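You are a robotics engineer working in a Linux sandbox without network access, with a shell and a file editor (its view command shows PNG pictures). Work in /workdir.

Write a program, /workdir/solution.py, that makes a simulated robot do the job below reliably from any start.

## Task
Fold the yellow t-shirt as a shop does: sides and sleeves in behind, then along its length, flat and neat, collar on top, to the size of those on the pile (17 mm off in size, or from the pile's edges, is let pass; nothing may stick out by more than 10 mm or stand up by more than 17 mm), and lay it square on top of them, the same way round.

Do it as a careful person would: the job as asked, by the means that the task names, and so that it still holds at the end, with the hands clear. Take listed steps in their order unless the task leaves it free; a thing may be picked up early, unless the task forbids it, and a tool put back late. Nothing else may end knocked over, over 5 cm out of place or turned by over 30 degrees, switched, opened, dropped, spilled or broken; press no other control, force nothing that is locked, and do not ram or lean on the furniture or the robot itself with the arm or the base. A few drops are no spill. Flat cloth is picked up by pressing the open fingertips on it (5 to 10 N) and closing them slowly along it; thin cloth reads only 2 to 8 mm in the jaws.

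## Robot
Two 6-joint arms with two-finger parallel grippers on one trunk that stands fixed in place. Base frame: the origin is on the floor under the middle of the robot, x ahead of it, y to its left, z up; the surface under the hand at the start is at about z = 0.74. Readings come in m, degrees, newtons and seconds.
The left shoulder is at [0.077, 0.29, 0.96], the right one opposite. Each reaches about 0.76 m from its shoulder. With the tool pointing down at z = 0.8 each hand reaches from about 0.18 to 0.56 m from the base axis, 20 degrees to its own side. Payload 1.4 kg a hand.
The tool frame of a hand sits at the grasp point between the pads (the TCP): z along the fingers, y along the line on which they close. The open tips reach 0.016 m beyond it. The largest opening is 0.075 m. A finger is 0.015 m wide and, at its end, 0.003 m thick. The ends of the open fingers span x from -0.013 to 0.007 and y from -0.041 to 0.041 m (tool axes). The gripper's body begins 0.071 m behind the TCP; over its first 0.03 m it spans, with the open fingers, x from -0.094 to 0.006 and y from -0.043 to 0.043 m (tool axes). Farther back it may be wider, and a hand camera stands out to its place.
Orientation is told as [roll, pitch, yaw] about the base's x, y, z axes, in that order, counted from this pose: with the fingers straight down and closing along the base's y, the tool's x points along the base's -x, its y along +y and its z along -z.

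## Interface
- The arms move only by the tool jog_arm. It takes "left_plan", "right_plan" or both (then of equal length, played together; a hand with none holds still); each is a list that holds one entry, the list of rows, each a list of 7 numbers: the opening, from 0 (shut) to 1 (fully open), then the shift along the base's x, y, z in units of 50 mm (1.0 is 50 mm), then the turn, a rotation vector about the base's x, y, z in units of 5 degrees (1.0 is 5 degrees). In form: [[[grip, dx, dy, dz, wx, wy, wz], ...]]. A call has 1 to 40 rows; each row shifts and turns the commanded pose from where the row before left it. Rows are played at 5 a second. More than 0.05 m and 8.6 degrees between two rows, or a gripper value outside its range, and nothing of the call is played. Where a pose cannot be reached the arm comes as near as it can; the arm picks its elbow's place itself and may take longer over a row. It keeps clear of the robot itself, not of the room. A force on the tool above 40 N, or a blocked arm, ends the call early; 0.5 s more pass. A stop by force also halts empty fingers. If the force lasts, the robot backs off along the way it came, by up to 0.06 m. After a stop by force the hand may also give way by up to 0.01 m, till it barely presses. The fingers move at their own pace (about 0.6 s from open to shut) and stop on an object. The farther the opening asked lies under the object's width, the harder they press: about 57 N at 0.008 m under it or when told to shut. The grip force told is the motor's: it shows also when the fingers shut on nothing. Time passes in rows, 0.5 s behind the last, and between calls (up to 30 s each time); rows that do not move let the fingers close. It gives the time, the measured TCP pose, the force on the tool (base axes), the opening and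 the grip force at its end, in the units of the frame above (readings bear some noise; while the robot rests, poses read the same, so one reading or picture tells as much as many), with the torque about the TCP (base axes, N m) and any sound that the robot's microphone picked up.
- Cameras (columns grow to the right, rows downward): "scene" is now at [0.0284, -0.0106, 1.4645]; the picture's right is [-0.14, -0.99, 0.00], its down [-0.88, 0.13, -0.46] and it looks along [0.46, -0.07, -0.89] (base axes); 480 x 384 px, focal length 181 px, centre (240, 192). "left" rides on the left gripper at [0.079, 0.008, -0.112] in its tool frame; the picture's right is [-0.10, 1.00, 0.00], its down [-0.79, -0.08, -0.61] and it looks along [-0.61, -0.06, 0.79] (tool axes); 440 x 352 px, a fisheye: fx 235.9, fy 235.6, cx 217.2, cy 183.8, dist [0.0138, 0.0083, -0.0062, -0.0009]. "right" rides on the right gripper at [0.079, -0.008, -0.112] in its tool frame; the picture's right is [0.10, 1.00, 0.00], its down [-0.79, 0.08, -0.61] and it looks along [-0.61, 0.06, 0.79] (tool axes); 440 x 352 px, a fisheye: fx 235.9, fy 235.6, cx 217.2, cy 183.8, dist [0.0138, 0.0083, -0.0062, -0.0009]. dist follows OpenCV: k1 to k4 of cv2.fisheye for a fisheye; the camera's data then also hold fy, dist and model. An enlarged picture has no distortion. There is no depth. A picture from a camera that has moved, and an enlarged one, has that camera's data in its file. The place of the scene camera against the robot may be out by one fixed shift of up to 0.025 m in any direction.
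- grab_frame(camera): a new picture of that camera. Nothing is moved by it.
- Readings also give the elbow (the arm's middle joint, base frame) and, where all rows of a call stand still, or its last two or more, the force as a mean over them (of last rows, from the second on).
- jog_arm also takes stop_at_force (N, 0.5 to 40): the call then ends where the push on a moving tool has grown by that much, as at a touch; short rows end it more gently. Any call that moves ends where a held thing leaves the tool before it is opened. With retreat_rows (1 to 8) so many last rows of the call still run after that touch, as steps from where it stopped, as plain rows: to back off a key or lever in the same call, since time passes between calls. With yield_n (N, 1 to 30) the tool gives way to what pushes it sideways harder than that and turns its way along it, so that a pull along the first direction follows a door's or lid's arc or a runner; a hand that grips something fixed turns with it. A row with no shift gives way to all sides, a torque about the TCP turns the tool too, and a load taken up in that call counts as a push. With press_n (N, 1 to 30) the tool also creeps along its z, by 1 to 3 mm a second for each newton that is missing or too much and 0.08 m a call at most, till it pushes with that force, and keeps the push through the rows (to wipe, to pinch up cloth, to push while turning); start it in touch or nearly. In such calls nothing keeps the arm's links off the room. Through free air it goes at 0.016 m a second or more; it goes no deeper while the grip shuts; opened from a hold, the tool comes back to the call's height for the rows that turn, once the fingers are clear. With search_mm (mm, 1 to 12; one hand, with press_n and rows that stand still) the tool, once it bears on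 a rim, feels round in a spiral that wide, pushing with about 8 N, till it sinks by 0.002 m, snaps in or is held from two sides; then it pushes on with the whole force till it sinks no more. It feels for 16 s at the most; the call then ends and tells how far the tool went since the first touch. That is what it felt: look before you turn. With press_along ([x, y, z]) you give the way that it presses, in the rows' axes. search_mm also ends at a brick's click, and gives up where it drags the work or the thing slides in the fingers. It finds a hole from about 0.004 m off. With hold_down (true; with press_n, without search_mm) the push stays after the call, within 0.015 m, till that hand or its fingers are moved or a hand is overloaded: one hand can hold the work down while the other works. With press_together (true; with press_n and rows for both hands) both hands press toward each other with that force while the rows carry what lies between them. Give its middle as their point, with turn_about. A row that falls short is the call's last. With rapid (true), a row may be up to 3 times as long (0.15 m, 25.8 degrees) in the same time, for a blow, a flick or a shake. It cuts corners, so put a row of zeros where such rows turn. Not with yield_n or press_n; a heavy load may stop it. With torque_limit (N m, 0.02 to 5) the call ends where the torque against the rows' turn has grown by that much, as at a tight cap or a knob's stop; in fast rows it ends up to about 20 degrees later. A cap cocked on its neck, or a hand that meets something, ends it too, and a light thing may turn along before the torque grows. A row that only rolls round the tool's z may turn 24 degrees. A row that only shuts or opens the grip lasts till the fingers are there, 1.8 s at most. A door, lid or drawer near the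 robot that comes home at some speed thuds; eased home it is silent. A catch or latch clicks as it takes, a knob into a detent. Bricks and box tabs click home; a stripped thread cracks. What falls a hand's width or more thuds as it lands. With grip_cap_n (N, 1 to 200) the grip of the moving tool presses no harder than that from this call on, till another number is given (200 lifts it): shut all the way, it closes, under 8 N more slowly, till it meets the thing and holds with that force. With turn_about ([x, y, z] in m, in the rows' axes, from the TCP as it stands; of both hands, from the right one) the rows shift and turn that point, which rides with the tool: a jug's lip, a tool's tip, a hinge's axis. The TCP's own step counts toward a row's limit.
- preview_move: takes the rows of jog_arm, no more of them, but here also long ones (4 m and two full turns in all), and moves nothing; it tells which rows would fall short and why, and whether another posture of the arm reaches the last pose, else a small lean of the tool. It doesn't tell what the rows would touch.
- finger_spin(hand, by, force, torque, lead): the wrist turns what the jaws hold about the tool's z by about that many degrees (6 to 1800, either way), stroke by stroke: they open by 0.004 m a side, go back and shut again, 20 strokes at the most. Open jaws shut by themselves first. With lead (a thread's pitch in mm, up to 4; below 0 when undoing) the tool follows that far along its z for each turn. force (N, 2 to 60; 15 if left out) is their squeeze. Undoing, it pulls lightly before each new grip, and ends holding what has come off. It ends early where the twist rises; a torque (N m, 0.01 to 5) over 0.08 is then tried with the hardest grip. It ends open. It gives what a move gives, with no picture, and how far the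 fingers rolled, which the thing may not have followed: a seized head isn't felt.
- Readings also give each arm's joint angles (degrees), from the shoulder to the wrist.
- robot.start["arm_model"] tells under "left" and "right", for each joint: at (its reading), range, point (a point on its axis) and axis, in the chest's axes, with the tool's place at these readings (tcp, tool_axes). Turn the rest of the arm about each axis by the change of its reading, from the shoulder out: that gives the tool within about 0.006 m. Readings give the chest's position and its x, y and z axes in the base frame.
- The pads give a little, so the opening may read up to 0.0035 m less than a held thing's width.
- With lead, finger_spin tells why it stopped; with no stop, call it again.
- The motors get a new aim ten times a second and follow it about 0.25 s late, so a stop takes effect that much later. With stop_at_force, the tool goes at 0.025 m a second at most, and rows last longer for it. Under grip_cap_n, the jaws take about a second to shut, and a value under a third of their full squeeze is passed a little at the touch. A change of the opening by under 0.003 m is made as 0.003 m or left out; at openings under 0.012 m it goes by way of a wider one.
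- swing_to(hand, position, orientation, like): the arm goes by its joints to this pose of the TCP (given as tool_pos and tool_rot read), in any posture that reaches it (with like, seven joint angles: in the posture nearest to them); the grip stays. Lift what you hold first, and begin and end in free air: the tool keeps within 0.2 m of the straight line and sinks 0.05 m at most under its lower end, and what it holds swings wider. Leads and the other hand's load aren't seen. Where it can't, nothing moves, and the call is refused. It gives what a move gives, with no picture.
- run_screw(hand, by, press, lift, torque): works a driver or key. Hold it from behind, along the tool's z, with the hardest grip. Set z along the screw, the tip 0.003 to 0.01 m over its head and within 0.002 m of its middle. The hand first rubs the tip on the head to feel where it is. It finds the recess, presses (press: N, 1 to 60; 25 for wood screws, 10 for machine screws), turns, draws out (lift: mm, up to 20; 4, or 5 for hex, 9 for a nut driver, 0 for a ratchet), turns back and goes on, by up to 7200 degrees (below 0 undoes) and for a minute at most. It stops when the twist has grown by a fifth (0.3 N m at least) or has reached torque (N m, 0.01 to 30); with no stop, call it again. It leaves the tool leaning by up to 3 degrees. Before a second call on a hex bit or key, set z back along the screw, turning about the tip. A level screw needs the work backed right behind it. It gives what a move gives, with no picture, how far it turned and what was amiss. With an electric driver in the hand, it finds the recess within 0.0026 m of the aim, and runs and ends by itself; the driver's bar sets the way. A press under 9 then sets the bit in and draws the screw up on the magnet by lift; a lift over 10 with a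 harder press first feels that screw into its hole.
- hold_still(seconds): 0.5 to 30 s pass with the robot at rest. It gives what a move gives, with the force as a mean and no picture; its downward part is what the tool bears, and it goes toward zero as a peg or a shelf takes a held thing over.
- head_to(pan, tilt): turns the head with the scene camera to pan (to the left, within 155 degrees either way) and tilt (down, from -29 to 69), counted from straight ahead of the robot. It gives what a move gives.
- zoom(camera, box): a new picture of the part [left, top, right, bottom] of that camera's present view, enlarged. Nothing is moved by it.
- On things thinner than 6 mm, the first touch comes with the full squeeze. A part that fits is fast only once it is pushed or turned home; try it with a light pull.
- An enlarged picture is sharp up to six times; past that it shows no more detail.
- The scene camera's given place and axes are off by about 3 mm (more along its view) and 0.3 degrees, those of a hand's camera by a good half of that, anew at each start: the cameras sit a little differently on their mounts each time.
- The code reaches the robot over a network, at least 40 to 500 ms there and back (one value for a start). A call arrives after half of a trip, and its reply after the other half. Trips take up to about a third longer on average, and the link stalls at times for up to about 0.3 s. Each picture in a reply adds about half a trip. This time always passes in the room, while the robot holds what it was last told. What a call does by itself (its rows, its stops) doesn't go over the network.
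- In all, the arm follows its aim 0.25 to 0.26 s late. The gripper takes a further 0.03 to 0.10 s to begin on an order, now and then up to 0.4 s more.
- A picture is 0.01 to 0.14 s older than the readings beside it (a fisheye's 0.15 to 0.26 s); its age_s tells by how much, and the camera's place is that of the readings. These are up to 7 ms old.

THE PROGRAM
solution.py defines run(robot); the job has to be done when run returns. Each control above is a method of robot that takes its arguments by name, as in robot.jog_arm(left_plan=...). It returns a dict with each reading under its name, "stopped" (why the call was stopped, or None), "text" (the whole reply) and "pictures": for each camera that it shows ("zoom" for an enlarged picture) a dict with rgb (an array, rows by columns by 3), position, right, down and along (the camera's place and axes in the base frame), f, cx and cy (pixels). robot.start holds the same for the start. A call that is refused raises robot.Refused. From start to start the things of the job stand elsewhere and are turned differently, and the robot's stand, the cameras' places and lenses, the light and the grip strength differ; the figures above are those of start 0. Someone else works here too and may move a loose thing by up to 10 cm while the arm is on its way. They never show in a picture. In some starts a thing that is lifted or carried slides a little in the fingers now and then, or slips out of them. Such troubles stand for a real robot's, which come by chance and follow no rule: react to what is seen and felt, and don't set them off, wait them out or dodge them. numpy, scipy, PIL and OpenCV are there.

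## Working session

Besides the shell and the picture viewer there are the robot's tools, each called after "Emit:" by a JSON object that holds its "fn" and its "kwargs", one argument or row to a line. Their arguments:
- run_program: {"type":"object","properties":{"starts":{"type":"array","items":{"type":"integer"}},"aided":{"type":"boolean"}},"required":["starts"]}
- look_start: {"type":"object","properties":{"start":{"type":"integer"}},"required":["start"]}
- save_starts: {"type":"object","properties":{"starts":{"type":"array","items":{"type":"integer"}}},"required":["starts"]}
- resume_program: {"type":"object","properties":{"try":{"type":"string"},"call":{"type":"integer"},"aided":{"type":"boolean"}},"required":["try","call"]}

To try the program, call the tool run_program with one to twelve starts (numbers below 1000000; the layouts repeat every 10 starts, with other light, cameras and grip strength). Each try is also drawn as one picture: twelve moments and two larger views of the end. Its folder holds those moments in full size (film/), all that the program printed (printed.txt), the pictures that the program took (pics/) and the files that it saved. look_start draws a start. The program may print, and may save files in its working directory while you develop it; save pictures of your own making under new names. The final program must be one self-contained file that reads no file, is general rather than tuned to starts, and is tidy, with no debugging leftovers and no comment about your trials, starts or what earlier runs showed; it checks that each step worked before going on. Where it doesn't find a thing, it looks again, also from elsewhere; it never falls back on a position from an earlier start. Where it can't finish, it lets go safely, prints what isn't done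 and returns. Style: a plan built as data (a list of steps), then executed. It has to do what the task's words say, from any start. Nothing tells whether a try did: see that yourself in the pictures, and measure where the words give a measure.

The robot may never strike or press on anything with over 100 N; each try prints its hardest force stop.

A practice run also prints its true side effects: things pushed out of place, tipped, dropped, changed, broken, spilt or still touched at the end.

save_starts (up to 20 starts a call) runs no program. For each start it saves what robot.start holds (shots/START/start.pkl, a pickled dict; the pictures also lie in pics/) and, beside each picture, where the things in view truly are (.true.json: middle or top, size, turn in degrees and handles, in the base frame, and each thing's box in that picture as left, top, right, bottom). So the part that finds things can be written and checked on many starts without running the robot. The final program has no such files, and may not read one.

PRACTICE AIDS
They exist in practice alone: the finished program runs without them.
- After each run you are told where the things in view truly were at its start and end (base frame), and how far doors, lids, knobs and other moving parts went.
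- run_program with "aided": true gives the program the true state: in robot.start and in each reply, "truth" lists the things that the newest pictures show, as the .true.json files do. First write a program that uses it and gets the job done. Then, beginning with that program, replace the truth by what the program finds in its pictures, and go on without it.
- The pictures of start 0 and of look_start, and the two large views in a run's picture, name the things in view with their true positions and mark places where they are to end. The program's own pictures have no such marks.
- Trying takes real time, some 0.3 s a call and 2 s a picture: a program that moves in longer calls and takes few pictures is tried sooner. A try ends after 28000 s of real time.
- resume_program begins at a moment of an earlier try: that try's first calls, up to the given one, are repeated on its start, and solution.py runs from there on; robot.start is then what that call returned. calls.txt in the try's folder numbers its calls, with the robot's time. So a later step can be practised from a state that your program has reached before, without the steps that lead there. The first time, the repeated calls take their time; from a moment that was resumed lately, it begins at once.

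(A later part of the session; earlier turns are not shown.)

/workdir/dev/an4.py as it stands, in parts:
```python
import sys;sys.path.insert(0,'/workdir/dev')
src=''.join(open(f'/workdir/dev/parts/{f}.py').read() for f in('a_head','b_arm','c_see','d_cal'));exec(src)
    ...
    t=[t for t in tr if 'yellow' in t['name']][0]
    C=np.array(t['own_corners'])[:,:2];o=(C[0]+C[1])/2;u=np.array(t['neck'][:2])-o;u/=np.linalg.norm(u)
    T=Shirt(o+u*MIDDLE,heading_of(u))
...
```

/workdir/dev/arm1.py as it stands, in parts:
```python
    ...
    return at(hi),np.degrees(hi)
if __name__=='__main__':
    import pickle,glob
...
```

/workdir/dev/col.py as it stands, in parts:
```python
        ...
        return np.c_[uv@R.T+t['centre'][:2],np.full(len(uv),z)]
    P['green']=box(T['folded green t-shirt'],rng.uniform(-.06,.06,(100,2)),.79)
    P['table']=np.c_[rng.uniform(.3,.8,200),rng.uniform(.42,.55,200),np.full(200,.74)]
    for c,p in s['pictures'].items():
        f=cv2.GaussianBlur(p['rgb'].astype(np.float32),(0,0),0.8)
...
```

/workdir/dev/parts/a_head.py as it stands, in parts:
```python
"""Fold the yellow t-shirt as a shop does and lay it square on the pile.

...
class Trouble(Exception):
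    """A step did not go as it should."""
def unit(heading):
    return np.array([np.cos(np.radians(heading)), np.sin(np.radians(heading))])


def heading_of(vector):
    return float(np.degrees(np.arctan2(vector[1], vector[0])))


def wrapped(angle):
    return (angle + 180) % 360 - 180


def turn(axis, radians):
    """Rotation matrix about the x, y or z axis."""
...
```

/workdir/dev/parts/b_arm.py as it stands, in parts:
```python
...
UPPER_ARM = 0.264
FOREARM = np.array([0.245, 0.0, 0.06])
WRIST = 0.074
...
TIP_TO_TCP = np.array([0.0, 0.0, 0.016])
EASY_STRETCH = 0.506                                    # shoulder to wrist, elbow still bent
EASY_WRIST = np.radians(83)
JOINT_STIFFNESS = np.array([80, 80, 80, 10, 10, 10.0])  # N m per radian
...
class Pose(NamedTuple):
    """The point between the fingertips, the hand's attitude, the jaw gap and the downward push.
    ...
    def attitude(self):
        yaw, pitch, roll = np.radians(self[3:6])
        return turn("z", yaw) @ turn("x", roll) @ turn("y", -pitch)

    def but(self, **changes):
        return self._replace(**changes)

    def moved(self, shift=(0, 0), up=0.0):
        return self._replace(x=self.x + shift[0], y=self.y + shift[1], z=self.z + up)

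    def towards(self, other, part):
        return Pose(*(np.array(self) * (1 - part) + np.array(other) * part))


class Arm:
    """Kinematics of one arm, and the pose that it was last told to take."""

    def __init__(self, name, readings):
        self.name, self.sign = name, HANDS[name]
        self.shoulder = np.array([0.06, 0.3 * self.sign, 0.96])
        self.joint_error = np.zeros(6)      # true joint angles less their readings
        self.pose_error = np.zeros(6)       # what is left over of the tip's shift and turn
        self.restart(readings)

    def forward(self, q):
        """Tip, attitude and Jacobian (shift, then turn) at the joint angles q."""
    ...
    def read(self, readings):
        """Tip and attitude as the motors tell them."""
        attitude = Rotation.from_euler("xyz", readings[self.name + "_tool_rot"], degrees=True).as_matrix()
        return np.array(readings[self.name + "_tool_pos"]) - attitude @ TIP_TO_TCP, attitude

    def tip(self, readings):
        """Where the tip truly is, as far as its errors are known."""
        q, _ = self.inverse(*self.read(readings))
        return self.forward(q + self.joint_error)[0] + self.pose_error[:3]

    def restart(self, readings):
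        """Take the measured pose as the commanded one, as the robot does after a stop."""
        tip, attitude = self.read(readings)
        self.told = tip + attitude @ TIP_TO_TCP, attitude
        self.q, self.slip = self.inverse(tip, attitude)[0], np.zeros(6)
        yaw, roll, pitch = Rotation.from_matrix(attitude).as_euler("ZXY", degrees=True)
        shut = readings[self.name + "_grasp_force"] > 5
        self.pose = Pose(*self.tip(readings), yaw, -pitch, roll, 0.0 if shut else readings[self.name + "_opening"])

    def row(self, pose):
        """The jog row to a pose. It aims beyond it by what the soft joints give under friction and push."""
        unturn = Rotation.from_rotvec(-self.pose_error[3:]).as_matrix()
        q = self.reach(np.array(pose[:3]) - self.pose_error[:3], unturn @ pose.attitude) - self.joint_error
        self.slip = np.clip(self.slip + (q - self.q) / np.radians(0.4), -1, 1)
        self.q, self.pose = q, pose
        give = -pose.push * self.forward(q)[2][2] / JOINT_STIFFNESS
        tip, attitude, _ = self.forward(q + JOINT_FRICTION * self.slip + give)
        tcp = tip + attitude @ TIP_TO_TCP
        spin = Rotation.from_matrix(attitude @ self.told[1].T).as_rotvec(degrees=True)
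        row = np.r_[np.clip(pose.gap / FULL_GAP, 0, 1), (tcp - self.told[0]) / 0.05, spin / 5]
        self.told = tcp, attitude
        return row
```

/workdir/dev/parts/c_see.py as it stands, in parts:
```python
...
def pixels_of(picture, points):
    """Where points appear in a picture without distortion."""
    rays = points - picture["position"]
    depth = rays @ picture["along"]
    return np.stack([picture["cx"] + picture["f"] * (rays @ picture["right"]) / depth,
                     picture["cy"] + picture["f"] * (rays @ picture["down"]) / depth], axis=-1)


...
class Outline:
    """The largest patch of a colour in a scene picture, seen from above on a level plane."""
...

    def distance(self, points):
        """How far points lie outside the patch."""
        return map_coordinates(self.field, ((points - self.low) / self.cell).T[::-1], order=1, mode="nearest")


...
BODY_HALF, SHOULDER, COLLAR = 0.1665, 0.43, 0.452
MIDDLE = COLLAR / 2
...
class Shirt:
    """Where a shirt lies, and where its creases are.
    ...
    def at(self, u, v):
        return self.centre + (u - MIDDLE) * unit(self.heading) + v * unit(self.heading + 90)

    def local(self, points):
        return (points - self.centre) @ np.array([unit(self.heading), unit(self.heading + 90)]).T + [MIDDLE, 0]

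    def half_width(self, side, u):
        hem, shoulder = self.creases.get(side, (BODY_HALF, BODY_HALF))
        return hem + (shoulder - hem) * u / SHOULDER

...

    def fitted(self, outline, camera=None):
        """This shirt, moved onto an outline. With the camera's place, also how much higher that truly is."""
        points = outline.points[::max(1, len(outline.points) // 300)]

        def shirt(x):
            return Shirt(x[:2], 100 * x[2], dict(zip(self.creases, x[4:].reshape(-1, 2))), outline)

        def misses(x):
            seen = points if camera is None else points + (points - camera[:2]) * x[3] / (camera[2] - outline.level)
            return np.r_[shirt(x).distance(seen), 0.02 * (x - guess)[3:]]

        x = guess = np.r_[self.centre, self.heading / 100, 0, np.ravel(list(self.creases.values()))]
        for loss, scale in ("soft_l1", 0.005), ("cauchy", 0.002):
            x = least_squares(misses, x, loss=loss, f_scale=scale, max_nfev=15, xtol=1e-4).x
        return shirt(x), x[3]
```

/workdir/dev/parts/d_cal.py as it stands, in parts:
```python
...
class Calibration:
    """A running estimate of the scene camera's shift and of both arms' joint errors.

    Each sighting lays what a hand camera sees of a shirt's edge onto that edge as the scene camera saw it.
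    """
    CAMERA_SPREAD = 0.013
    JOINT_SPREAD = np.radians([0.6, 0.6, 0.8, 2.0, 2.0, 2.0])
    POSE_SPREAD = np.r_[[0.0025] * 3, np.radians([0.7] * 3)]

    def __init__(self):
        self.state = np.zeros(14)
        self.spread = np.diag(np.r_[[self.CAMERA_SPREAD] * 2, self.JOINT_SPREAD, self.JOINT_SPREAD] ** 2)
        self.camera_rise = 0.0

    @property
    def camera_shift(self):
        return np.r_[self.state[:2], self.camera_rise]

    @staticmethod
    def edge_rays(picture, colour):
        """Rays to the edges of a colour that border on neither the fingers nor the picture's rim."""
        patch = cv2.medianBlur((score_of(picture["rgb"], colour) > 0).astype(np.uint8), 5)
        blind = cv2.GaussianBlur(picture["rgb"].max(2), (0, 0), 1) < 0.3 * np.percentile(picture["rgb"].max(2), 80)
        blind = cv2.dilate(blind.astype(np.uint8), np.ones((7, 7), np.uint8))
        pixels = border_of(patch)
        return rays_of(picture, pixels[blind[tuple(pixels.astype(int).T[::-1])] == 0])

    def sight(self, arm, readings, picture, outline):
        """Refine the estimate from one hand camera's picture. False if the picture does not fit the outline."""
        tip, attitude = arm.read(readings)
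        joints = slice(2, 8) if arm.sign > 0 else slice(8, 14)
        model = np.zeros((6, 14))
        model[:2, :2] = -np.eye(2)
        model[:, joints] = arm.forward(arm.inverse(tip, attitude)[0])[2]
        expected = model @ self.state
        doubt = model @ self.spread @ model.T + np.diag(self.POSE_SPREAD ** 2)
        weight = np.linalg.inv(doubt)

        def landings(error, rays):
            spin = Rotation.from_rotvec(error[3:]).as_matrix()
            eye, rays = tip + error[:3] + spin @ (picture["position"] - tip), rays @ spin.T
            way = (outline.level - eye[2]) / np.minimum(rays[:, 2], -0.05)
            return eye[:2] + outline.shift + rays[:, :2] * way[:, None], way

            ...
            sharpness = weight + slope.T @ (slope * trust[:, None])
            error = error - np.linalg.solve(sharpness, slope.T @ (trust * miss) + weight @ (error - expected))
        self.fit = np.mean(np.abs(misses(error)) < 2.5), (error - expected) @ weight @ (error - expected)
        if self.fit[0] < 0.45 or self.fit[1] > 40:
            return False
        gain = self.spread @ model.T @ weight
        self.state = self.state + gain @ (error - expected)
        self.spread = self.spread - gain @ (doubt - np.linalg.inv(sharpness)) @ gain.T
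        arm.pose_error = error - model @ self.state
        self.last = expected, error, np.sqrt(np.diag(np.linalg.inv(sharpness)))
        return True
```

```bash
cd /workdir/dev/parts; python - <<'E'
s=open('d_cal.py').read()
s=s.replace('''    """A running estimate of the scene camera's shift and of both arms' joint errors.

    Each sighting lays what a hand camera sees of a shirt's edge onto that edge as the scene camera saw it.
    """''','''    """A running estimate of where the scene camera sees the robot's origin, and of the arms' joint errors.

    All places are kept as the scene camera sees them. Each sighting lays what a hand camera sees
    of a shirt's edge onto that edge as the scene camera saw it.
    """''')
s=s.replace('''    def __init__(self):
        self.state''','''    JOINTS = {"left": slice(2, 8), "right": slice(8, 14)}

    def __init__(self, arms):
        self.arms = arms
        self.state''').replace('''np.radians([0.7] * 3)]

    JOINTS''','''np.radians([0.7] * 3)]
    JOINTS''')
s=s.replace('''        self.camera_rise = 0.0

    @property
    def camera_shift(self):
        return np.r_[self.state[:2], self.camera_rise]
''','''
    @property
    def origin(self):
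        return self.state[:2]
''')
s=s.replace('''        joints = slice(2, 8) if arm.sign > 0 else slice(8, 14)
''','').replace("model[:2, :2] = -np.eye(2)","model[:2, :2] = np.eye(2)").replace("model[:, joints] =","model[:, self.JOINTS[arm.name]] =")
s=s.replace("eye[:2] + outline.shift + rays","eye[:2] + rays")
s=s.replace('''        arm.pose_error = error - model @ self.state
''','''        arm.leftover = error - model @ self.state
        for name, each in self.arms.items():
            each.origin, each.joint_error = self.origin, self.state[self.JOINTS[name]]
''')
open('d_cal.py','w').write(s)
s=open('b_arm.py').read()
s=s.replace('''        self.joint_error = np.zeros(6)      # true joint angles less their readings
        self.pose_error = np.zeros(6)       # what is left over of the tip's shift and turn
        self.restart(readings)
''','''        self.origin = np.zeros(2)           # the robot's origin as the scene camera sees it
        self.joint_error = np.zeros(6)      # true joint angles less their readings
        self.leftover = np.zeros(6)         # the tip's shift and turn that these two do not explain
        self.restart(readings)

    @property
    def offset(self):
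        return np.r_[self.origin, 0] + self.leftover[:3]
''')
s=s.replace("+ self.pose_error[:3]","+ self.offset").replace("- self.pose_error[:3]","- self.offset").replace("self.pose_error[3:]","self.leftover[3:]")
open('b_arm.py','w').write(s)
E
cat > e_body.py <<'E'
class Body:
    """The robot's moves and looks."""
    VIEWS = (0, 58), (-20, 58), (20, 58), (0, 45)
    TABLE_TOP = (0.12, -0.68), (0.95, 0.62)

    def __init__(self, robot):
        self.robot, self.readings = robot, robot.start
        self.arms = {name: Arm(name, robot.start) for name in HANDS}
        self.calibration = Calibration(self.arms)
        self.camera_rise = 0.0
        self.view = None

    def pose(self, hand):
        return self.arms[hand].pose

    def tip(self, hand):
        return self.arms[hand].tip(self.readings)

    def place(self, x, y):
        """A place given from the robot's origin."""
        return self.calibration.origin + [x, y]

    def move(self, waypoints, step=0.045, **options):
        """Lead the hands through their waypoints together; each leg takes one row or more."""
        paths = {hand: [] for hand in waypoints}
        for leg in zip(*waypoints.values()):
            ends = dict(zip(waypoints, leg))
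            starts = {hand: path[-1] if path else self.pose(hand) for hand, path in paths.items()}
            changes = [np.subtract(ends[hand], starts[hand]) for hand in ends]
            count = int(max(max(np.linalg.norm(c[:3]) / step, np.linalg.norm(c[3:6]) / 7.5) for c in changes)) + 1
            for hand, path in paths.items():
                path += between(starts[hand], ends[hand], count)
        plans = {hand: [] for hand in waypoints}
        for poses in zip(*paths.values()):
            rows = {hand: self.arms[hand].row(pose) for hand, pose in zip(paths, poses)}
            parts = int(max(max(np.linalg.norm(r[1:4]) / 0.98, np.linalg.norm(r[4:]) / 1.7) for r in rows.values())) + 1
            for hand, row in rows.items():
                plans[hand] += [[float(row[0]), *map(float, row[1:] / parts)]] * parts
        for first in range(0, max(map(len, plans.values())), 40):
            self.readings = self.robot.jog_arm(
                **{hand + "_plan": [plan[first:first + 40]] for hand, plan in plans.items()}, **options)
            if self.readings["stopped"]:
                for hand in waypoints:
                    self.arms[hand].restart(self.readings)
                raise Trouble(f"the move was stopped ({self.readings['stopped']})")

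    def park(self):
        """Take both hands up and out to the sides, where they hide nothing."""
        waypoints = {}
        for hand, sign in HANDS.items():
            now, rest = self.pose(hand), Pose(0.2, 0.52 * sign, 0.92)
            if np.linalg.norm(now.xy - rest.xy) > 0.01:
                waypoints[hand] = [now.but(z=max(now.z, 0.86), push=0), rest]
        if waypoints:
            self.move(waypoints)

    def hover(self, poses, outline, height=0.03):
        """Bring the hands over their poses and sight the outline from there."""
        self.move({hand: [pose.but(z=0.88, push=0), pose.but(push=0).moved(up=height)] for hand, pose in poses.items()})
        for hand in poses:
            picture = self.robot.grab_frame(camera=hand)["pictures"][hand]
            if not self.calibration.sight(self.arms[hand], self.readings, picture, outline):
                raise Trouble(f"the {hand} hand does not find the shirt where it was seen")

    def scene(self, reply, name):
        picture = reply["pictures"][name]
        return {**picture, "position": np.add(picture["position"], [0, 0, self.camera_rise])}

    def survey(self, colour, level):
        """An enlarged scene picture of the largest patch of a colour, and that patch's outline."""
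        self.park()
        for view in self.VIEWS:
            if view != self.view:
                self.robot.head_to(pan=view[0], tilt=view[1])
                self.view = view
            wide = self.robot.grab_frame(camera="scene")
            rough = Outline(self.scene(wide, "scene"), colour, *self.TABLE_TOP, level, 0.004)
            if rough.area < 0.015:
                continue
            low, high = rough.points.min(0), rough.points.max(0)
            corners = [[x, y, level] for x in (low[0], high[0]) for y in (low[1], high[1])]
            pixels = pixels_of(self.scene(wide, "scene"), np.array(corners))
            box = np.r_[pixels.min(0) - 8, pixels.max(0) + 8].clip(0, [480, 384] * 2)
            picture = self.scene(self.robot.zoom(camera="scene", box=box.tolist()), "zoom")
            return picture, Outline(picture, colour, low - 0.06, high + 0.06, level, 0.001)
        raise Trouble(f"the {colour.__name__} shirt is nowhere to be seen")


E
cat > f_job.py <<'E'
# ---------------------------------------------------------------------------------------------
# The job

PILE_TOP = TABLE + 0.045
K = dict(hem_inset=0.021, sleeve=(0.362, 0.182), sleeve_turn=0, side_roll=(45, 45), side_allow=(0.008, 0.02),
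         side_z=0.014, side_arc=0.8, phi=0, end_inset=0.021, end_side=0.018, end_roll=40, end_z=0.024,
         end_x=0.31, end_pitch=25, end_dip=5, end_arc=0.75, end_allow=0.0)


class Grip(NamedTuple):
    """A pinch: the inner finger stays on its spot while the outer one closes in from a heading."""
    spot: np.ndarray
    outwards: float
    yaw: float
    pitch: float = 0.0
    dip: float = 0.0        # how far the jaws tilt, so that the outer finger stands lower
    gap: float = 0.045

    @property
    def roll_sign(self):
        """The sign of a roll that leans the wrist away from the outer finger."""
        return np.sign(wrapped(self.outwards - self.yaw))

    def pose(self, gap, z):
        xy = self.spot + unit(self.outwards) * max(gap / 2, 0.002)
        return Pose(*xy, z, self.yaw, self.pitch, -self.roll_sign * self.dip, gap, 5.0)


class Job:
    def __init__(self, robot):
        self.body = Body(robot)
        self.shirt = self.pile = None

    # Looking

    def look_at_shirt(self):
        level = TABLE + 0.003 + 0.003 * len(self.shirt.creases)
        _, outline = self.body.survey(yellow, level)
        self.shirt, _ = self.shirt.placed(outline, 60).fitted(outline)
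        return self.shirt

    def look_at_pile(self):
        _, outline = self.body.survey(green, PILE_TOP)
        guess = Shirt(np.zeros(2), 0.0, {"left": (0.095, 0.095), "right": (0.095, 0.095), "end": (MIDDLE, MIDDLE)})
        self.pile, _ = guess.placed(outline, 80).fitted(outline)
        return self.pile

    def find_things(self):
        """Find the flat shirt, whose pattern also gives the camera's true height, and the pile."""
        picture, outline = self.body.survey(yellow, TABLE + 0.003)
        self.shirt, rise = Shirt(np.zeros(2), 0.0).placed(outline, 180).fitted(outline, picture["position"])
        self.body.camera_rise += rise
        self.look_at_shirt()
        self.look_at_pile()

    # Handling cloth

    def pinch(self, grips, outline, z=TABLE + 0.002):
        """Pinch up the cloth with both hands. Returns the poses in which they hold it."""
        body = self.body
        opened = {hand: grip.pose(grip.gap, z) for hand, grip in grips.items()}
        body.hover(opened, outline)
        body.move({hand: [opened[hand].but(push=0).moved(up=0.012), opened[hand].but(push=0),
                          opened[hand].but(push=2.5), opened[hand],
                          *between(opened[hand], grip.pose(0, z), 6), grip.pose(0, z)]
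                   for hand, grip in grips.items()})
        for hand in grips:
            if body.readings[hand + "_opening"] < 0.0008:
                raise Trouble(f"the {hand} hand caught no cloth")
        return {hand: Pose(*body.tip(hand)[:2], z + 0.002, *body.pose(hand)[3:6]) for hand in grips}

    def let_go(self, away):
        """Open the jaws a little and draw the fingers out along the cloth."""
        waypoints = {}
        for hand, heading in away.items():
            pose = self.body.pose(hand).but(gap=0.018)
            waypoints[hand] = [pose, pose, pose, pose.moved(0.015 * unit(heading), 0.003),
                               pose.moved(0.03 * unit(heading), 0.015), pose.moved(0.035 * unit(heading), 0.06)]
        self.body.move(waypoints)

    # Steps

    def slide(self, centre, heading, holds, pitch=0, via=None):
        """Slide and turn the shirt under two shut hands. A hold is (u, v, yaw from the shirt's heading)."""
        body, start = self.body, self.shirt

        def fingers(shirt, hand):
            u, v, yaw = holds[hand]
            return Pose(*shirt.at(u, v), TABLE + 0.003, shirt.heading + yaw, pitch, push=3.0)

        body.hover({hand: fingers(start, hand) for hand in holds}, start.outline)
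        twist = 1.06 * (heading - start.axis)
        stops = [(0, start.centre), (1, body.place(*centre))]
        if via:
            stops.insert(1, (0.45, body.place(*via)))
        waypoints = {}
        for hand in holds:
            path = [fingers(Shirt(np.array([np.interp(part, [s[0] for s in stops], [s[1][i] for s in stops]) for i in (0, 1)]),
                                  start.heading + part * twist), hand)
                    for part in np.linspace(0, 1, 4 + int(abs(twist) / 7))]
            first, last = path[0].but(push=0), path[-1].but(push=0)
            waypoints[hand] = [first.moved(up=0.012), first, *path, path[-1], last, last.moved(up=0.02), last.moved(up=0.06)]
        body.move(waypoints)
        self.shirt = replace(start, heading=heading)
        self.look_at_shirt()

    def fold_side(self, side):
        """Fold a side with its sleeve over onto the back; the right hand takes the hem, the left the sleeve."""
        shirt, sign = self.shirt, HANDS[side]
        outwards = shirt.heading + 90 * sign
        spots = {"right": (0.022, BODY_HALF - K["hem_inset"]), "left": K["sleeve"]}
        turned = {"right": 0, "left": -sign * K["sleeve_turn"]}
        grips = {hand: Grip(shirt.at(u, sign * v), outwards + turned[hand], shirt.heading - 90 - 90 * HANDS[hand] + turned[hand])
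                 for hand, (u, v) in spots.items()}
        held = self.pinch(grips, shirt.outline)
        waypoints, lines = {}, {}
        for i, (hand, (u, v)) in enumerate(spots.items()):
            width = self.pile.width - 0.006 * (1 - u / SHOULDER)
            line = width / 2
            for other in shirt.creases:
                line += np.clip(width / 2 - shirt.half_width(other, u), -0.008, 0.008)
            travel = 2 * (v - line) - K["side_allow"][i]
            end = held[hand].moved(-travel * unit(outwards)).but(
                z=TABLE + K["side_z"] + 0.004 * i * (1 + len(shirt.creases)), roll=grips[hand].roll_sign * K["side_roll"][i],
                yaw=held[hand].yaw - 2 * turned[hand])
            waypoints[hand], lines[hand] = arc(held[hand], end, K["side_arc"] * travel / 2, 12), line
        self.lines = lines
        self.body.move(waypoints)
        self.let_go({hand: outwards + 180 - turned[hand] for hand in grips})
        self.shirt = replace(shirt, creases={**shirt.creases, side: (lines["right"], lines["left"])})
        self.look_at_shirt()

    def fold_length(self):
        """Fold the hem, which lies away from the robot, over to the shoulders."""
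        shirt = self.shirt
        outwards = shirt.axis - 180
        inset = K["end_inset"]
        grips = {}
        for hand, side in ("left", "right"), ("right", "left"):
            sign = HANDS[hand]
            spot = shirt.at(inset, HANDS[side] * (shirt.half_width(side, inset) - K["end_side"]))
            heading = outwards + sign * K["phi"]
            grips[hand] = Grip(spot, heading, heading - 90 * sign, K["end_pitch"], K["end_dip"])
        held = self.pinch(grips, shirt.outline, TABLE + 0.004)
        crease = COLLAR - self.pile.length - 0.003
        travel = 2 * (crease - inset) - 0.008 - K["end_allow"]
        draw = max(0.01, self.body.place(K["end_x"], 0)[0] + travel - np.mean([pose.x for pose in held.values()]))
        waypoints = {}
        for hand, sign in HANDS.items():
            drawn = held[hand].moved(draw * unit(outwards)).but(z=TABLE + 0.03, pitch=10, roll=0)
            end = drawn.moved(-travel * unit(outwards)).but(
                z=TABLE + K["end_z"], yaw=drawn.yaw - 2 * sign * K["phi"], pitch=K["end_pitch"], roll=grips[hand].roll_sign * K["end_roll"])
            waypoints[hand] = [held[hand].moved(up=0.008), *between(held[hand].moved(up=0.012), drawn, 6), drawn,
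                               *arc(drawn, end, K["end_arc"] * travel / 2, 18)]
        self.body.move(waypoints)
        self.let_go({hand: outwards + 180 - sign * K["phi"] for hand, sign in HANDS.items()})
        self.shirt = replace(shirt, creases={**shirt.creases, "end": (crease, crease)})
        self.look_at_shirt()


class Step(NamedTuple):
    what: str
    action: Callable
    settings: dict = {}


PLAN = [
    Step("find the shirt and the pile", Job.find_things),
    Step("turn the shirt across the table", Job.slide,
         dict(centre=(0.465, 0.07), heading=90, via=(0.465, 0.12), holds={"left": (0.3, 0.11, -55), "right": (0.09, -0.1, -30)})),
    Step("fold the near side in", Job.fold_side, dict(side="left")),
    Step("draw the shirt nearer", Job.slide,
         dict(centre=(0.35, 0.06), heading=90, holds={"left": (0.33, -0.09, -180), "right": (0.07, -0.09, 0)})),
    Step("fold the far side in", Job.fold_side, dict(side="right")),
    Step("turn the collar towards the robot", Job.slide,
         dict(centre=(0.345, 0.0), heading=180, via=(0.37, 0.06), holds={"left": (0.25, 0, -180), "right": (0.05, 0, -90)}, pitch=15)),
    Step("fold the hem up to the shoulders", Job.fold_length),
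]
E
python - <<'E'
s=open('b_arm.py').read()
s=s.replace('''class Arm:
''','''def between(start, end, count):
    """Poses at even steps from just after start to end."""
    return [start.towards(end, (k + 1) / count) for k in range(count)]


def arc(start, end, height, count):
    """Poses along half an ellipse from just after start to end."""
    angles = np.linspace(0, np.pi, count + 1)[1:]
    return [start.towards(end, (1 - np.cos(a)) / 2).moved(up=height * np.sin(a)) for a in angles]


class Arm:
''')
open('b_arm.py','w').write(s)
s=open('c_see.py').read()
s=s.replace('''    def distance(self, points):
        """How far points lie outside the shirt as''','''    def across(self, u):
        """The v of the middle between the two side creases."""
        return (self.half_width("left", u) - self.half_width("right", u)) / 2 if len(self.creases) > 1 else 0.0

    @property
    def axis(self):
        """The heading of the line midway between the sides."""
        return self.heading + heading_of([SHOULDER, self.across(SHOULDER) - self.across(0)])

    @property
    def length(self):
        return COLLAR - self.end(0)

    @property
    def width(self):
        return sum(self.half_width(side, COLLAR - self.length / 2) for side in HANDS)

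    @property
    def middle(self):
        u = COLLAR - self.length / 2
        return self.at(u, self.across(u))

    def distance(self, points):
        """How far points lie outside the shirt as''')
s=s.replace('''    def fitted(self''','''    def placed(self, outline, span):
        """This shirt, laid roughly on an outline and turned by up to span degrees."""
        grid = self.centre + np.mgrid[-0.3:0.3:0.015, -0.3:0.3:0.015].reshape(2, -1).T
        u, v = self.local(grid[self.distance(grid) < 0]).mean(0)
        weight = outline.low + outline.cell * np.argwhere(outline.patch).mean(0)[::-1]
        points = outline.points[::max(1, len(outline.points) // 100)]
        shirts = [replace(self, heading=self.heading + twist) for twist in range(-span, span + 1, 5)]
        shirts = [replace(shirt, centre=shirt.centre + weight - shirt.at(u, v)) for shirt in shirts]
        return min(shirts, key=lambda shirt: np.abs(shirt.distance(points)).mean())

    def fitted(self''')
open('c_see.py','w').write(s)
E
cat > /workdir/dev/build.py <<'E'
import glob
src=''.join(open(f).read() for f in sorted(glob.glob('/workdir/dev/parts/*.py')))
open('/workdir/dev/core.py','w').write(src)
E
cat > /workdir/dev/dry.py <<'E'
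# dry run: fake robot, reports reach / clearance margins of every move
import sys;sys.path.insert(0,'/workdir/dev')
import build,core,pickle
from core import *
def box(x,y,z,n=4): return np.array([[a,b,c] for a in np.linspace(*x,n) for b in np.linspace(*y,n) for c in np.linspace(*z,n)])
HANDPTS=np.vstack([box((-.006,.094),(-.043,.043),(.087,.12)),box((-.1,-.065),(-.022,.022),(.108,.148),3),box((.014,.074),(-.03,.03),(.12,.2),3),box((-.007,.013),(-.01,.01),(.0,.08),2)])
def body_points(arm,q):
    tip,R,_=arm.forward(q);P=HANDPTS@R.T+tip
    a=turn('z',q[0]);b=a@turn('y',q[1]);c=b@turn('y',q[2]);d=c@turn('y',q[3])
    p2=arm.shoulder+.02*a[:,0]+UPPER_ARM*b[:,2];p3=p2+c@FOREARM;p4=p3-WRIST*d[:,2]
    L=np.vstack([np.linspace(p2,p3,7),np.linspace(p3,p4,3)])
    return P,L
def margins(arms,qs):
    from scipy.spatial.distance import cdist
    B={h:body_points(arms[h],qs[h]) for h in qs};m={}
    for h,(P,L) in B.items():
        q=np.degrees(qs[h])
        m[h[0]+'plate']=min(np.maximum(P[:,0]-.17,P[:,2]-.85).min(),np.maximum(L[-1,0]-.21,L[-1,2]-.89))*1000
        m[h[0]+'table']=(P[:-8,2].min()-.74)*1000
        m[h[0]+'J6']=118-abs(q[5]);m[h[0]+'J5']=90-abs(q[4]);m[h[0]+'J4']=90-abs(q[3])
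    (P,L),(Q,M)=B['left'],B['right']
    m['hands']=min(cdist(P,Q).min(),cdist(P,M).min()-.04,cdist(L,Q).min()-.04,cdist(L,M).min()-.08)*1000
    return m
class Fake:
    def __init__(s,start): s.start=start;s.t=0
    def jog_arm(s,**k):
        n=len([v for kk,v in k.items() if 'plan' in kk][0][0]);s.t+=n*.2+.7
        A=s.job.body.arms;r={'stopped':None}
        for h,a in A.items():
            tip,R,_=a.forward(a.q);r[h+'_tool_pos']=tip+R@TIP_TO_TCP;r[h+'_tool_rot']=Rotation.from_matrix(R).as_euler('xyz',degrees=True);r[h+'_opening']=.003;r[h+'_grasp_force']=0
        return r
    def head_to(s,**k): pass
    def grab_frame(s,camera): return {'pictures':{camera:None}}
def make(start):
    st=pickle.load(open(f'/workdir/shots/{start}/start.pkl','rb'))
    import json,glob
    T={t['name']:t for t in json.load(open(glob.glob(f'/workdir/shots/{start+10*(start==4)}/pics/*scene*.true.json')[0]))['things']}
    f=Fake(st);job=Job(f);f.job=job
    y=T['yellow t-shirt'];C=np.array(y['own_corners'])[:,:2];o=(C[0]+C[1])/2;u=np.array(y['neck'][:2])-o;u/=np.linalg.norm(u)
    job.shirt=Shirt(o+u*MIDDLE,heading_of(u))
    g=T['folded green t-shirt'];h=g['yaw']+90
    job.pile=Shirt(np.array(g['centre'][:2])-unit(h)*(COLLAR-.1145-MIDDLE),h,{'left':(.0945,.0945),'right':(.0945,.0945),'end':(.223,.223)})
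    job.body.calibration.sight=lambda *a:True
    job.look_at_shirt=lambda:(job.body.park(),job.shirt)[1]
    job.look_at_pile=lambda:(job.body.park(),job.pile)[1]
    rec={h:[] for h in HANDS}
    for h,a in job.body.arms.items():
        def row(p,a=a,h=h,old=a.row):
            r=old(p);rec[h].append((a.q.copy(),np.degrees(Rotation.from_matrix(a.forward(a.q)[1]@p.attitude.T).magnitude())));return r
        a.row=row
    old=job.body.move;job.worst={}
    def move(w,*a,**k):
        for h in rec: rec[h].clear()
        old(w,*a,**k);A=job.body.arms;M={}
        for i in range(max(map(len,rec.values()))):
            m=margins(A,{h:rec[h][i][0] if rec[h] else A[h].q for h in rec})
            for h in rec: m[h[0]+'lean']=-rec[h][i][1] if rec[h] else 0
            for kk,v in m.items():
                if v<M.get(kk,(1e9,))[0]: M[kk]=(v,i)
        for kk,v in M.items(): job.worst[kk]=min(job.worst.get(kk,1e9),v[0])
        if job.verbose: print(f'     {sys._getframe(1).f_code.co_name:12s} n={i+1:3d}',' '.join(f'{kk}={v[0]:.0f}@{v[1]}' for kk,v in M.items() if v[0]<(-.5 if 'lean' in kk else 12 if 'J' in kk else 35)))
    job.body.move=move
    return job,f
if __name__=='__main__':
    for a in sys.argv[2:]: exec(a)
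    starts=eval(sys.argv[1]);W={}
    for start in starts:
        job,f=make(start);job.verbose=len(starts)==1
        job.body.park()
        for i,st in enumerate(PLAN[1:]):
            if job.verbose: print(st.what,f'{f.t:.0f}')
            job.worst={}
            st.action(job,**st.settings)
            if st.action is Job.slide: job.shirt=replace(job.shirt,centre=np.array(st.settings['centre']))
            if hasattr(job,'fake_after'): job.fake_after(st)
            for k,v in job.worst.items():
                if v<W.setdefault(st.what,{}).get(k,(1e9,))[0]: W[st.what][k]=(v,start)
    for w,M in W.items(): print(w,':',' '.join(f'{kk}={v[0]:.0f}#{v[1]}' for kk,v in M.items() if v[0]<(-.5 if 'lean' in kk else 12 if 'J' in kk else 35)))
    print('time',f.t)
E
cd /workdir; python dev/dry.py '[0]'; python dev/dry.py 'range(10)'
```

```text
     park         n= 11 
turn the shirt across the table 3
     hover        n= 17 llean=-30@13
     slide        n= 23 llean=-25@0 rlean=-20@22
     park         n= 16 rlean=-23@1
fold the near side in 18
     hover        n= 16 
     pinch        n= 11 
     fold_side    n= 12 llean=-15@11 rlean=-16@11
     let_go       n=  7 llean=-25@6 rlean=-25@6
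     park         n= 16 llean=-28@1 rlean=-28@1
draw the shirt nearer 34
     hover        n= 16 llean=-7@12 rlean=-15@12
     slide        n= 10 rlean=-8@0
     park         n= 15 
fold the far side in 45
     hover        n= 16 llean=-5@12 rlean=-2@12
     pinch        n= 11 
     fold_side    n= 12 lJ4=-39@11 rJ4=-31@11
     let_go       n=  7 lplate=16@4 lJ4=-39@0 rplate=29@4 rJ4=-31@0
     park         n= 16 lJ4=-10@0 rJ4=-7@0
turn the collar towards the robot 61
     hover        n= 16 
     slide        n= 23 lplate=15@18 hands=34@22 rlean=-7@22
     park         n= 16 hands=30@1 rlean=-10@1
fold the hem up to the shoulders 74
     hover        n= 16 llean=-14@12 rlean=-14@12
     pinch        n= 11 llean=-8@1 rlean=-7@1
     fold_length  n= 26 lplate=12@25 lJ4=-45@25 rplate=12@25 rJ4=-45@25 hands=14@14 llean=-36@6 rlean=-36@6
     let_go       n=  7 lplate=-3@4 lJ4=-45@0 rplate=-3@4 rJ4=-45@0
     park         n= 15 lJ4=-7@0 rJ4=-7@0
turn the shirt across the table : llean=-30#0 rlean=-23#0
fold the near side in : llean=-28#0 rlean=-28#0
draw the shirt nearer : llean=-7#0 rlean=-15#0
fold the far side in : lplate=16#0 lJ4=-39#0 rplate=29#0 rJ4=-31#0 llean=-5#0 rlean=-2#0
turn the collar towards the robot : lplate=15#0 hands=30#0 rlean=-10#0
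fold the hem up to the shoulders : lplate=-3#0 lJ4=-45#0 rplate=-3#0 rJ4=-45#0 hands=14#0 llean=-36#0 rlean=-36#0
time 93.70000000000002
turn the shirt across the table : llean=-30#0 rlean=-24#5
fold the near side in : llean=-28#0 rlean=-28#0
draw the shirt nearer : llean=-7#0 rlean=-15#0
fold the far side in : lplate=16#0 lJ4=-39#0 rplate=29#0 rJ4=-31#0 llean=-5#0 rlean=-2#0
turn the collar towards the robot : lplate=15#0 hands=30#0 rlean=-10#0
fold the hem up to the shoulders : lplate=-3#0 lJ4=-45#0 rplate=-3#0 rJ4=-45#0 hands=14#0 llean=-36#0 rlean=-36#0
time 92.30000000000001
```

```bash
cd /workdir; python - <<'E'
import pickle,sys
sys.path.insert(0,'dev')
from core import *
st=pickle.load(open('shots/0/start.pkl','rb'))
for h in HANDS:
    for j in (st['arm_model'][h]['joints'] if 'joints' in st['arm_model'][h] else st['arm_model'][h]): print(h,j)
    a=Arm(h,st);print(np.degrees(a.q).round(1),st[h+'_joint angles'])
E
```

```text
left at
left range
left point
left axis
left slides
left tcp
left tool_axes
[-29.6  12.9  -0.8 -12.5   0.6  29.4] [29.7, 13.0, 0.0, 89.1, 77.5, 90.6, 29.5]
right at
right range
right point
right axis
right slides
right tcp
right tool_axes
[ 33.2  19.3  -2.1 -17.9   0.1 -32.9] [33.2, 19.2, 0.0, 88.0, 72.0, 89.9, 32.9]
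```

```bash
cd /workdir; python - <<'E'
import pickle,sys
st=pickle.load(open('shots/0/start.pkl','rb'))
for h in ('left','right'):
    m=st['arm_model'][h];print(m['at'],m['range'])
E
```

```text
[29.66, 12.97, 0.0, 89.15, 77.5, 90.59, 29.46] [[-148.0, 173.0], [-88.0, 118.0], [0.0, 0.0], [2.0, 175.0], [-88.0, 88.0], [2.0, 178.0], [-118.0, 118.0]]
[33.23, 19.23, 0.0, 87.98, 72.05, 89.94, 32.92] [[-148.0, 173.0], [-88.0, 118.0], [0.0, 0.0], [2.0, 175.0], [-88.0, 88.0], [2.0, 178.0], [-118.0, 118.0]]
```

```bash
cd /workdir/dev/parts; sed -i 's/EASY_WRIST = np.radians(83)/EASY_WRIST = np.radians(-7)/' b_arm.py; sed -i "s/m\[h\[0\]+'J4'\]=90-abs(q\[3\])/m[h[0]+'J4']=min(178+q[3],5-q[3])/" ../dry.py; sed -i 's/z=TABLE + 0.03, pitch=10, roll=0/z=TABLE + 0.035, pitch=20, roll=0/; s/end_x=0.31/end_x=0.32/; s/end_roll=40/end_roll=35/' f_job.py
cat > ../devrun.py <<'E'
import os,re,time,pickle,shutil,copy,traceback,numpy as np,cv2
import core
from core import *
np.set_printoptions(precision=1,suppress=True,linewidth=200)
LOG=None
def log(*a):
    global LOG
    if LOG is None: LOG=open('log.txt','w')
    print(*a,file=LOG,flush=True)
def number(): return int(re.search(r'start(\d+)',os.getcwd()).group(1))
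def mm(x): return np.round(np.array(x,float)*1000,1)
class Proxy:
    def __init__(s,r,n=0): s.r=r;s.start=r.start;s.Refused=r.Refused;s.n=n;s.tag='';s.t0=time.time();s.job=None;s.truth=None;s.k=0
    def __getattr__(s,name):
        def call(**k):
            import sys
            s.n+=1;r=getattr(s.r,name)(**k)
            for t in r.get('truth') or []:
                if 'yellow' in t['name']: s.truth=t
            if name=='jog_arm':
                f=sys._getframe(2).f_code.co_name
                for h in HANDS:
                    if h+'_plan' in k and (f!='park' or r['stopped']):
                        a=s.job.body.arms[h]
                        log(f"  {s.n:3d} {f[:10]:10s} t={r['time_s']:.0f} w={time.time()-s.t0:.0f} {h[0]} p={np.round(np.array(a.pose[:3])*1000).astype(int)} o={np.round(a.pose[3:6]).astype(int)} err={mm(a.tip(r)-a.pose[:3])} F={np.array(r[h+'_ft_force'])} op={r[h+'_opening']*1000:.1f} gf={r[h+'_grasp_force']:.0f}"+(f" STOP={r['stopped']}" if r['stopped'] else ''))
                ex=[l for l in r['text'].split('\n') if l and not re.match(r'(time_s|left_|right_|chest|head|left joints|right joints)',l)]
                if ex: log('     ',ex)
            for c,p in (r.get('pictures') or {}).items():
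                if c!='scene':
                    nm=f'{s.tag}_{s.n:03d}_{c}'
                    cv2.imwrite(nm+'.png',p['rgb'][...,::-1])
                    if c=='zoom': p={**p,'position':np.add(p['position'],[0,0,s.job.body.camera_rise])}
                    pickle.dump((p,r.get('truth'),{k:v for k,v in s.job.body.readings.items() if k not in('pictures','text')}),open(nm+'.pkl','wb'))
            return r
        return call
def describe(s):
    d=s.distance(s.outline.points)
    return f"c={mm(s.centre)} h={s.heading:.1f} ax={s.axis:.1f} "+' '.join(f'{k}={mm(v)}' for k,v in s.creases.items())+f" W={s.width*1000:.0f} L={s.length*1000:.0f} res={np.abs(d).mean()*1000:.1f} out={d.max()*1000:.1f} in={d.min()*1000:.1f}"
def instrument(job,px):
    for name in('look_at_shirt','look_at_pile'):
        def f(*a,old=getattr(job,name),name=name,**k):
            s=old(*a,**k);log(f'  {px.n:3d} {name[8:]}',describe(s),*(['top',px.truth['top_z']] if px.truth else []));return s
        setattr(job,name,f)
    cal=job.body.calibration
    def sight(arm,*a,old=cal.sight,**k):
        ok=old(arm,*a,**k);u=np.r_[[1000]*3,[57.3]*3]
        log(f'  {px.n:3d} sight',arm.name[0],ok,np.round(getattr(cal,'fit',0),2),*(('innov',(cal.last[1]-cal.last[0])*u,'sd',cal.last[2]*u) if ok else ()));return ok
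    cal.sight=sight
def save(job,px,i):
    b=job.body
    st=dict(job={k:v for k,v in job.__dict__.items() if k!='body' and not callable(v)},body={k:v for k,v in b.__dict__.items() if k not in('robot','calibration','readings')},
            cal={k:v for k,v in b.calibration.__dict__.items() if not callable(v)},n=px.n)
    pickle.dump(st,open(f'state_{i}.pkl','wb'));log(f'== state {i} saved at call {px.n}')
def begin(robot,state=None):
    shutil.copy('/workdir/dev/core.py','core_used.py')
    px=Proxy(robot);job=Job(px);px.job=job
    if state:
        st=pickle.load(open(state,'rb'))
        job.__dict__.update(st['job']);job.body.__dict__.update(st['body']);job.body.calibration.__dict__.update(st['cal']);px.n=st['n']
    instrument(job,px)
    return job,px
def steps(job,px,first,last):
    for i,st in list(enumerate(core.PLAN))[first:last]:
        px.tag=f's{i}';log('##',i,st.what)
        try: st.action(job,**st.settings)
        except Trouble as e:
            log('TROUBLE',e);print('TROUBLE',i,e)
            try: px.zoom(camera='scene',box=[120,80,400,304])
            except Exception: pass
            return False
        save(job,px,i)
    return True
E
cat > /workdir/solution.py <<'E'
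import sys; sys.path.insert(0,'/workdir/dev')
from devrun import *
V={0:{},
   1:dict(sleeve=(0.318,0.222),sleeve_turn=28,phi=30,hem_inset=.017),
   2:dict(sleeve=(0.37,0.17),side_roll=(20,20),phi=15,end_roll=15,hem_inset=.025)}
def run(robot):
    K.update(V[number()//100]);log(K)
    job,px=begin(robot)
    steps(job,px,0,7)
E
cd /workdir; python dev/dry.py 'range(10)'; python dev/dry.py '[0]' 'K.update(sleeve=(0.318,0.222),sleeve_turn=28,phi=30,hem_inset=.017)' | tail -8
```

```text
turn the shirt across the table : llean=-30#0 rlean=-24#5
fold the near side in : llean=-35#0 rlean=-35#0
draw the shirt nearer : llean=-7#0 rlean=-15#0
fold the far side in : lplate=16#0 rplate=29#0 llean=-5#0 rlean=-2#0
turn the collar towards the robot : lplate=15#0 hands=30#0 rlean=-10#0
fold the hem up to the shoulders : lplate=11#0 rplate=11#0 llean=-36#0 rlean=-35#0
time 91.30000000000001
     park         n= 19 
turn the shirt across the table : llean=-30#0 rlean=-23#0
fold the near side in : lplate=-21#0 llean=-37#0 rlean=-35#0
draw the shirt nearer : llean=-7#0 rlean=-15#0
fold the far side in : lplate=-4#0 rplate=25#0 llean=-19#0 rlean=-3#0
turn the collar towards the robot : lplate=15#0 hands=30#0 rlean=-11#0
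fold the hem up to the shoulders : lplate=10#0 ltable=34#0 rplate=10#0 rtable=34#0 hands=21#0 llean=-31#0 rlean=-31#0
time 95.7
```

```bash
cd /workdir; sed -i 's/sleeve=(0.318,0.222),sleeve_turn=28/sleeve=(0.325,0.22),sleeve_turn=0/' solution.py; sed -i 's/side_roll=(45, 45)/side_roll=(40, 40)/' dev/parts/f_job.py; python dev/dry.py '[0]' 'K.update(sleeve=(0.325,0.22),sleeve_turn=0,phi=30,hem_inset=.017)' | tail -7
```

```text
turn the shirt across the table : llean=-30#0 rlean=-23#0
fold the near side in : lplate=10#0 llean=-36#0 rlean=-30#0
draw the shirt nearer : llean=-7#0 rlean=-15#0
fold the far side in : lplate=13#0 llean=-15#0 rlean=-3#0
turn the collar towards the robot : lplate=15#0 hands=30#0 rlean=-10#0
fold the hem up to the shoulders : lplate=10#0 ltable=34#0 rplate=10#0 rtable=34#0 hands=21#0 llean=-31#0 rlean=-31#0
time 93.3
```

Emit:
{"fn": "run_program", "kwargs": {
  "starts": [4,104,204],
  "aided": true
}}

```text
start 4: the program ran to its end; ended at 31 s after 20 calls; force stops 0; side effects: shirt is still touched; picture: runs/010_start4/film.png
truly, at the start (base frame, m): yellow t-shirt middle [0.497, 0.01, 0.742], its own corners (two of the hem, then the upper outer ends) [[0.29, -0.186, 0.742], [0.245, 0.144, 0.742], [0.577, 0.275, 0.743], [0.645, -0.225, 0.743]], the middle of its top edge [0.698, 0.037, 0.742], 100% lying open; folded green t-shirt middle [0.469, -0.4, 0.78], turned -98.0 degrees; folded blue t-shirt middle [0.479, -0.404, 0.759], turned -100.0 degrees
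truly, at the end (base frame, m): yellow t-shirt middle [0.46, 0.071, 0.743], its own corners (two of the hem, then the upper outer ends) [[0.639, -0.15, 0.742], [0.311, -0.17, 0.743], [0.247, 0.187, 0.742], [0.703, 0.201, 0.742]], the middle of its top edge [0.445, 0.272, 0.742], 100% lying open; linen board middle [0.475, -0.396, 0.744], turned -99.0 degrees; folded blue t-shirt middle [0.479, -0.404, 0.759], turned -100.0 degrees; folded green t-shirt middle [0.469, -0.4, 0.78], turned -98.0 degrees
TROUBLE 2 the right hand caught no cloth

start 104: the program ran to its end; ended at 48 s after 38 calls; force stops 0; side effects: none; picture: runs/010_start104/film.png
truly, at the start (base frame, m): yellow t-shirt middle [0.497, 0.01, 0.742], its own corners (two of the hem, then the upper outer ends) [[0.29, -0.186, 0.742], [0.245, 0.144, 0.742], [0.577, 0.275, 0.743], [0.645, -0.225, 0.743]], the middle of its top edge [0.698, 0.037, 0.742], 100% lying open; folded green t-shirt middle [0.469, -0.4, 0.78], turned -98.0 degrees; folded blue t-shirt middle [0.479, -0.404, 0.759], turned -100.0 degrees; linen board middle [0.475, -0.396, 0.744], turned -99.0 degrees
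truly, at the end (base frame, m): yellow t-shirt middle [0.459, 0.078, 0.742], its own corners (two of the hem, then the upper outer ends) [[0.642, -0.135, 0.742], [0.311, -0.164, 0.742], [0.201, 0.178, 0.742], [0.704, 0.199, 0.742]], the middle of its top edge [0.449, 0.277, 0.742], 100% lying open; folded green t-shirt middle [0.469, -0.4, 0.78], turned -98.0 degrees; folded blue t-shirt middle [0.479, -0.404, 0.759], turned -100.0 degrees; linen board middle [0.475, -0.396, 0.744], turned -99.0 degrees
TROUBLE 4 the right hand cannot reach [0.6 0.2 0.9]

start 204: the program ran to its end; ended at 27 s after 20 calls; force stops 0; side effects: shirt is still touched; picture: runs/010_start204/film.png
truly, at the start (base frame, m): yellow t-shirt middle [0.497, 0.01, 0.742], its own corners (two of the hem, then the upper outer ends) [[0.29, -0.186, 0.742], [0.245, 0.144, 0.742], [0.577, 0.275, 0.743], [0.645, -0.225, 0.743]], the middle of its top edge [0.698, 0.037, 0.742], 100% lying open; folded green t-shirt middle [0.469, -0.4, 0.78], turned -98.0 degrees
truly, at the end (base frame, m): yellow t-shirt middle [0.448, 0.076, 0.742], its own corners (two of the hem, then the upper outer ends) [[0.631, -0.142, 0.742], [0.305, -0.167, 0.742], [0.231, 0.194, 0.742], [0.689, 0.21, 0.742]], the middle of its top edge [0.43, 0.276, 0.742], 100% lying open; linen board middle [0.475, -0.396, 0.744], turned -99.0 degrees; folded blue t-shirt middle [0.479, -0.404, 0.759], turned -100.0 degrees; folded green t-shirt middle [0.469, -0.4, 0.78], turned -98.0 degrees
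TROUBLE 2 the right hand caught no cloth
```

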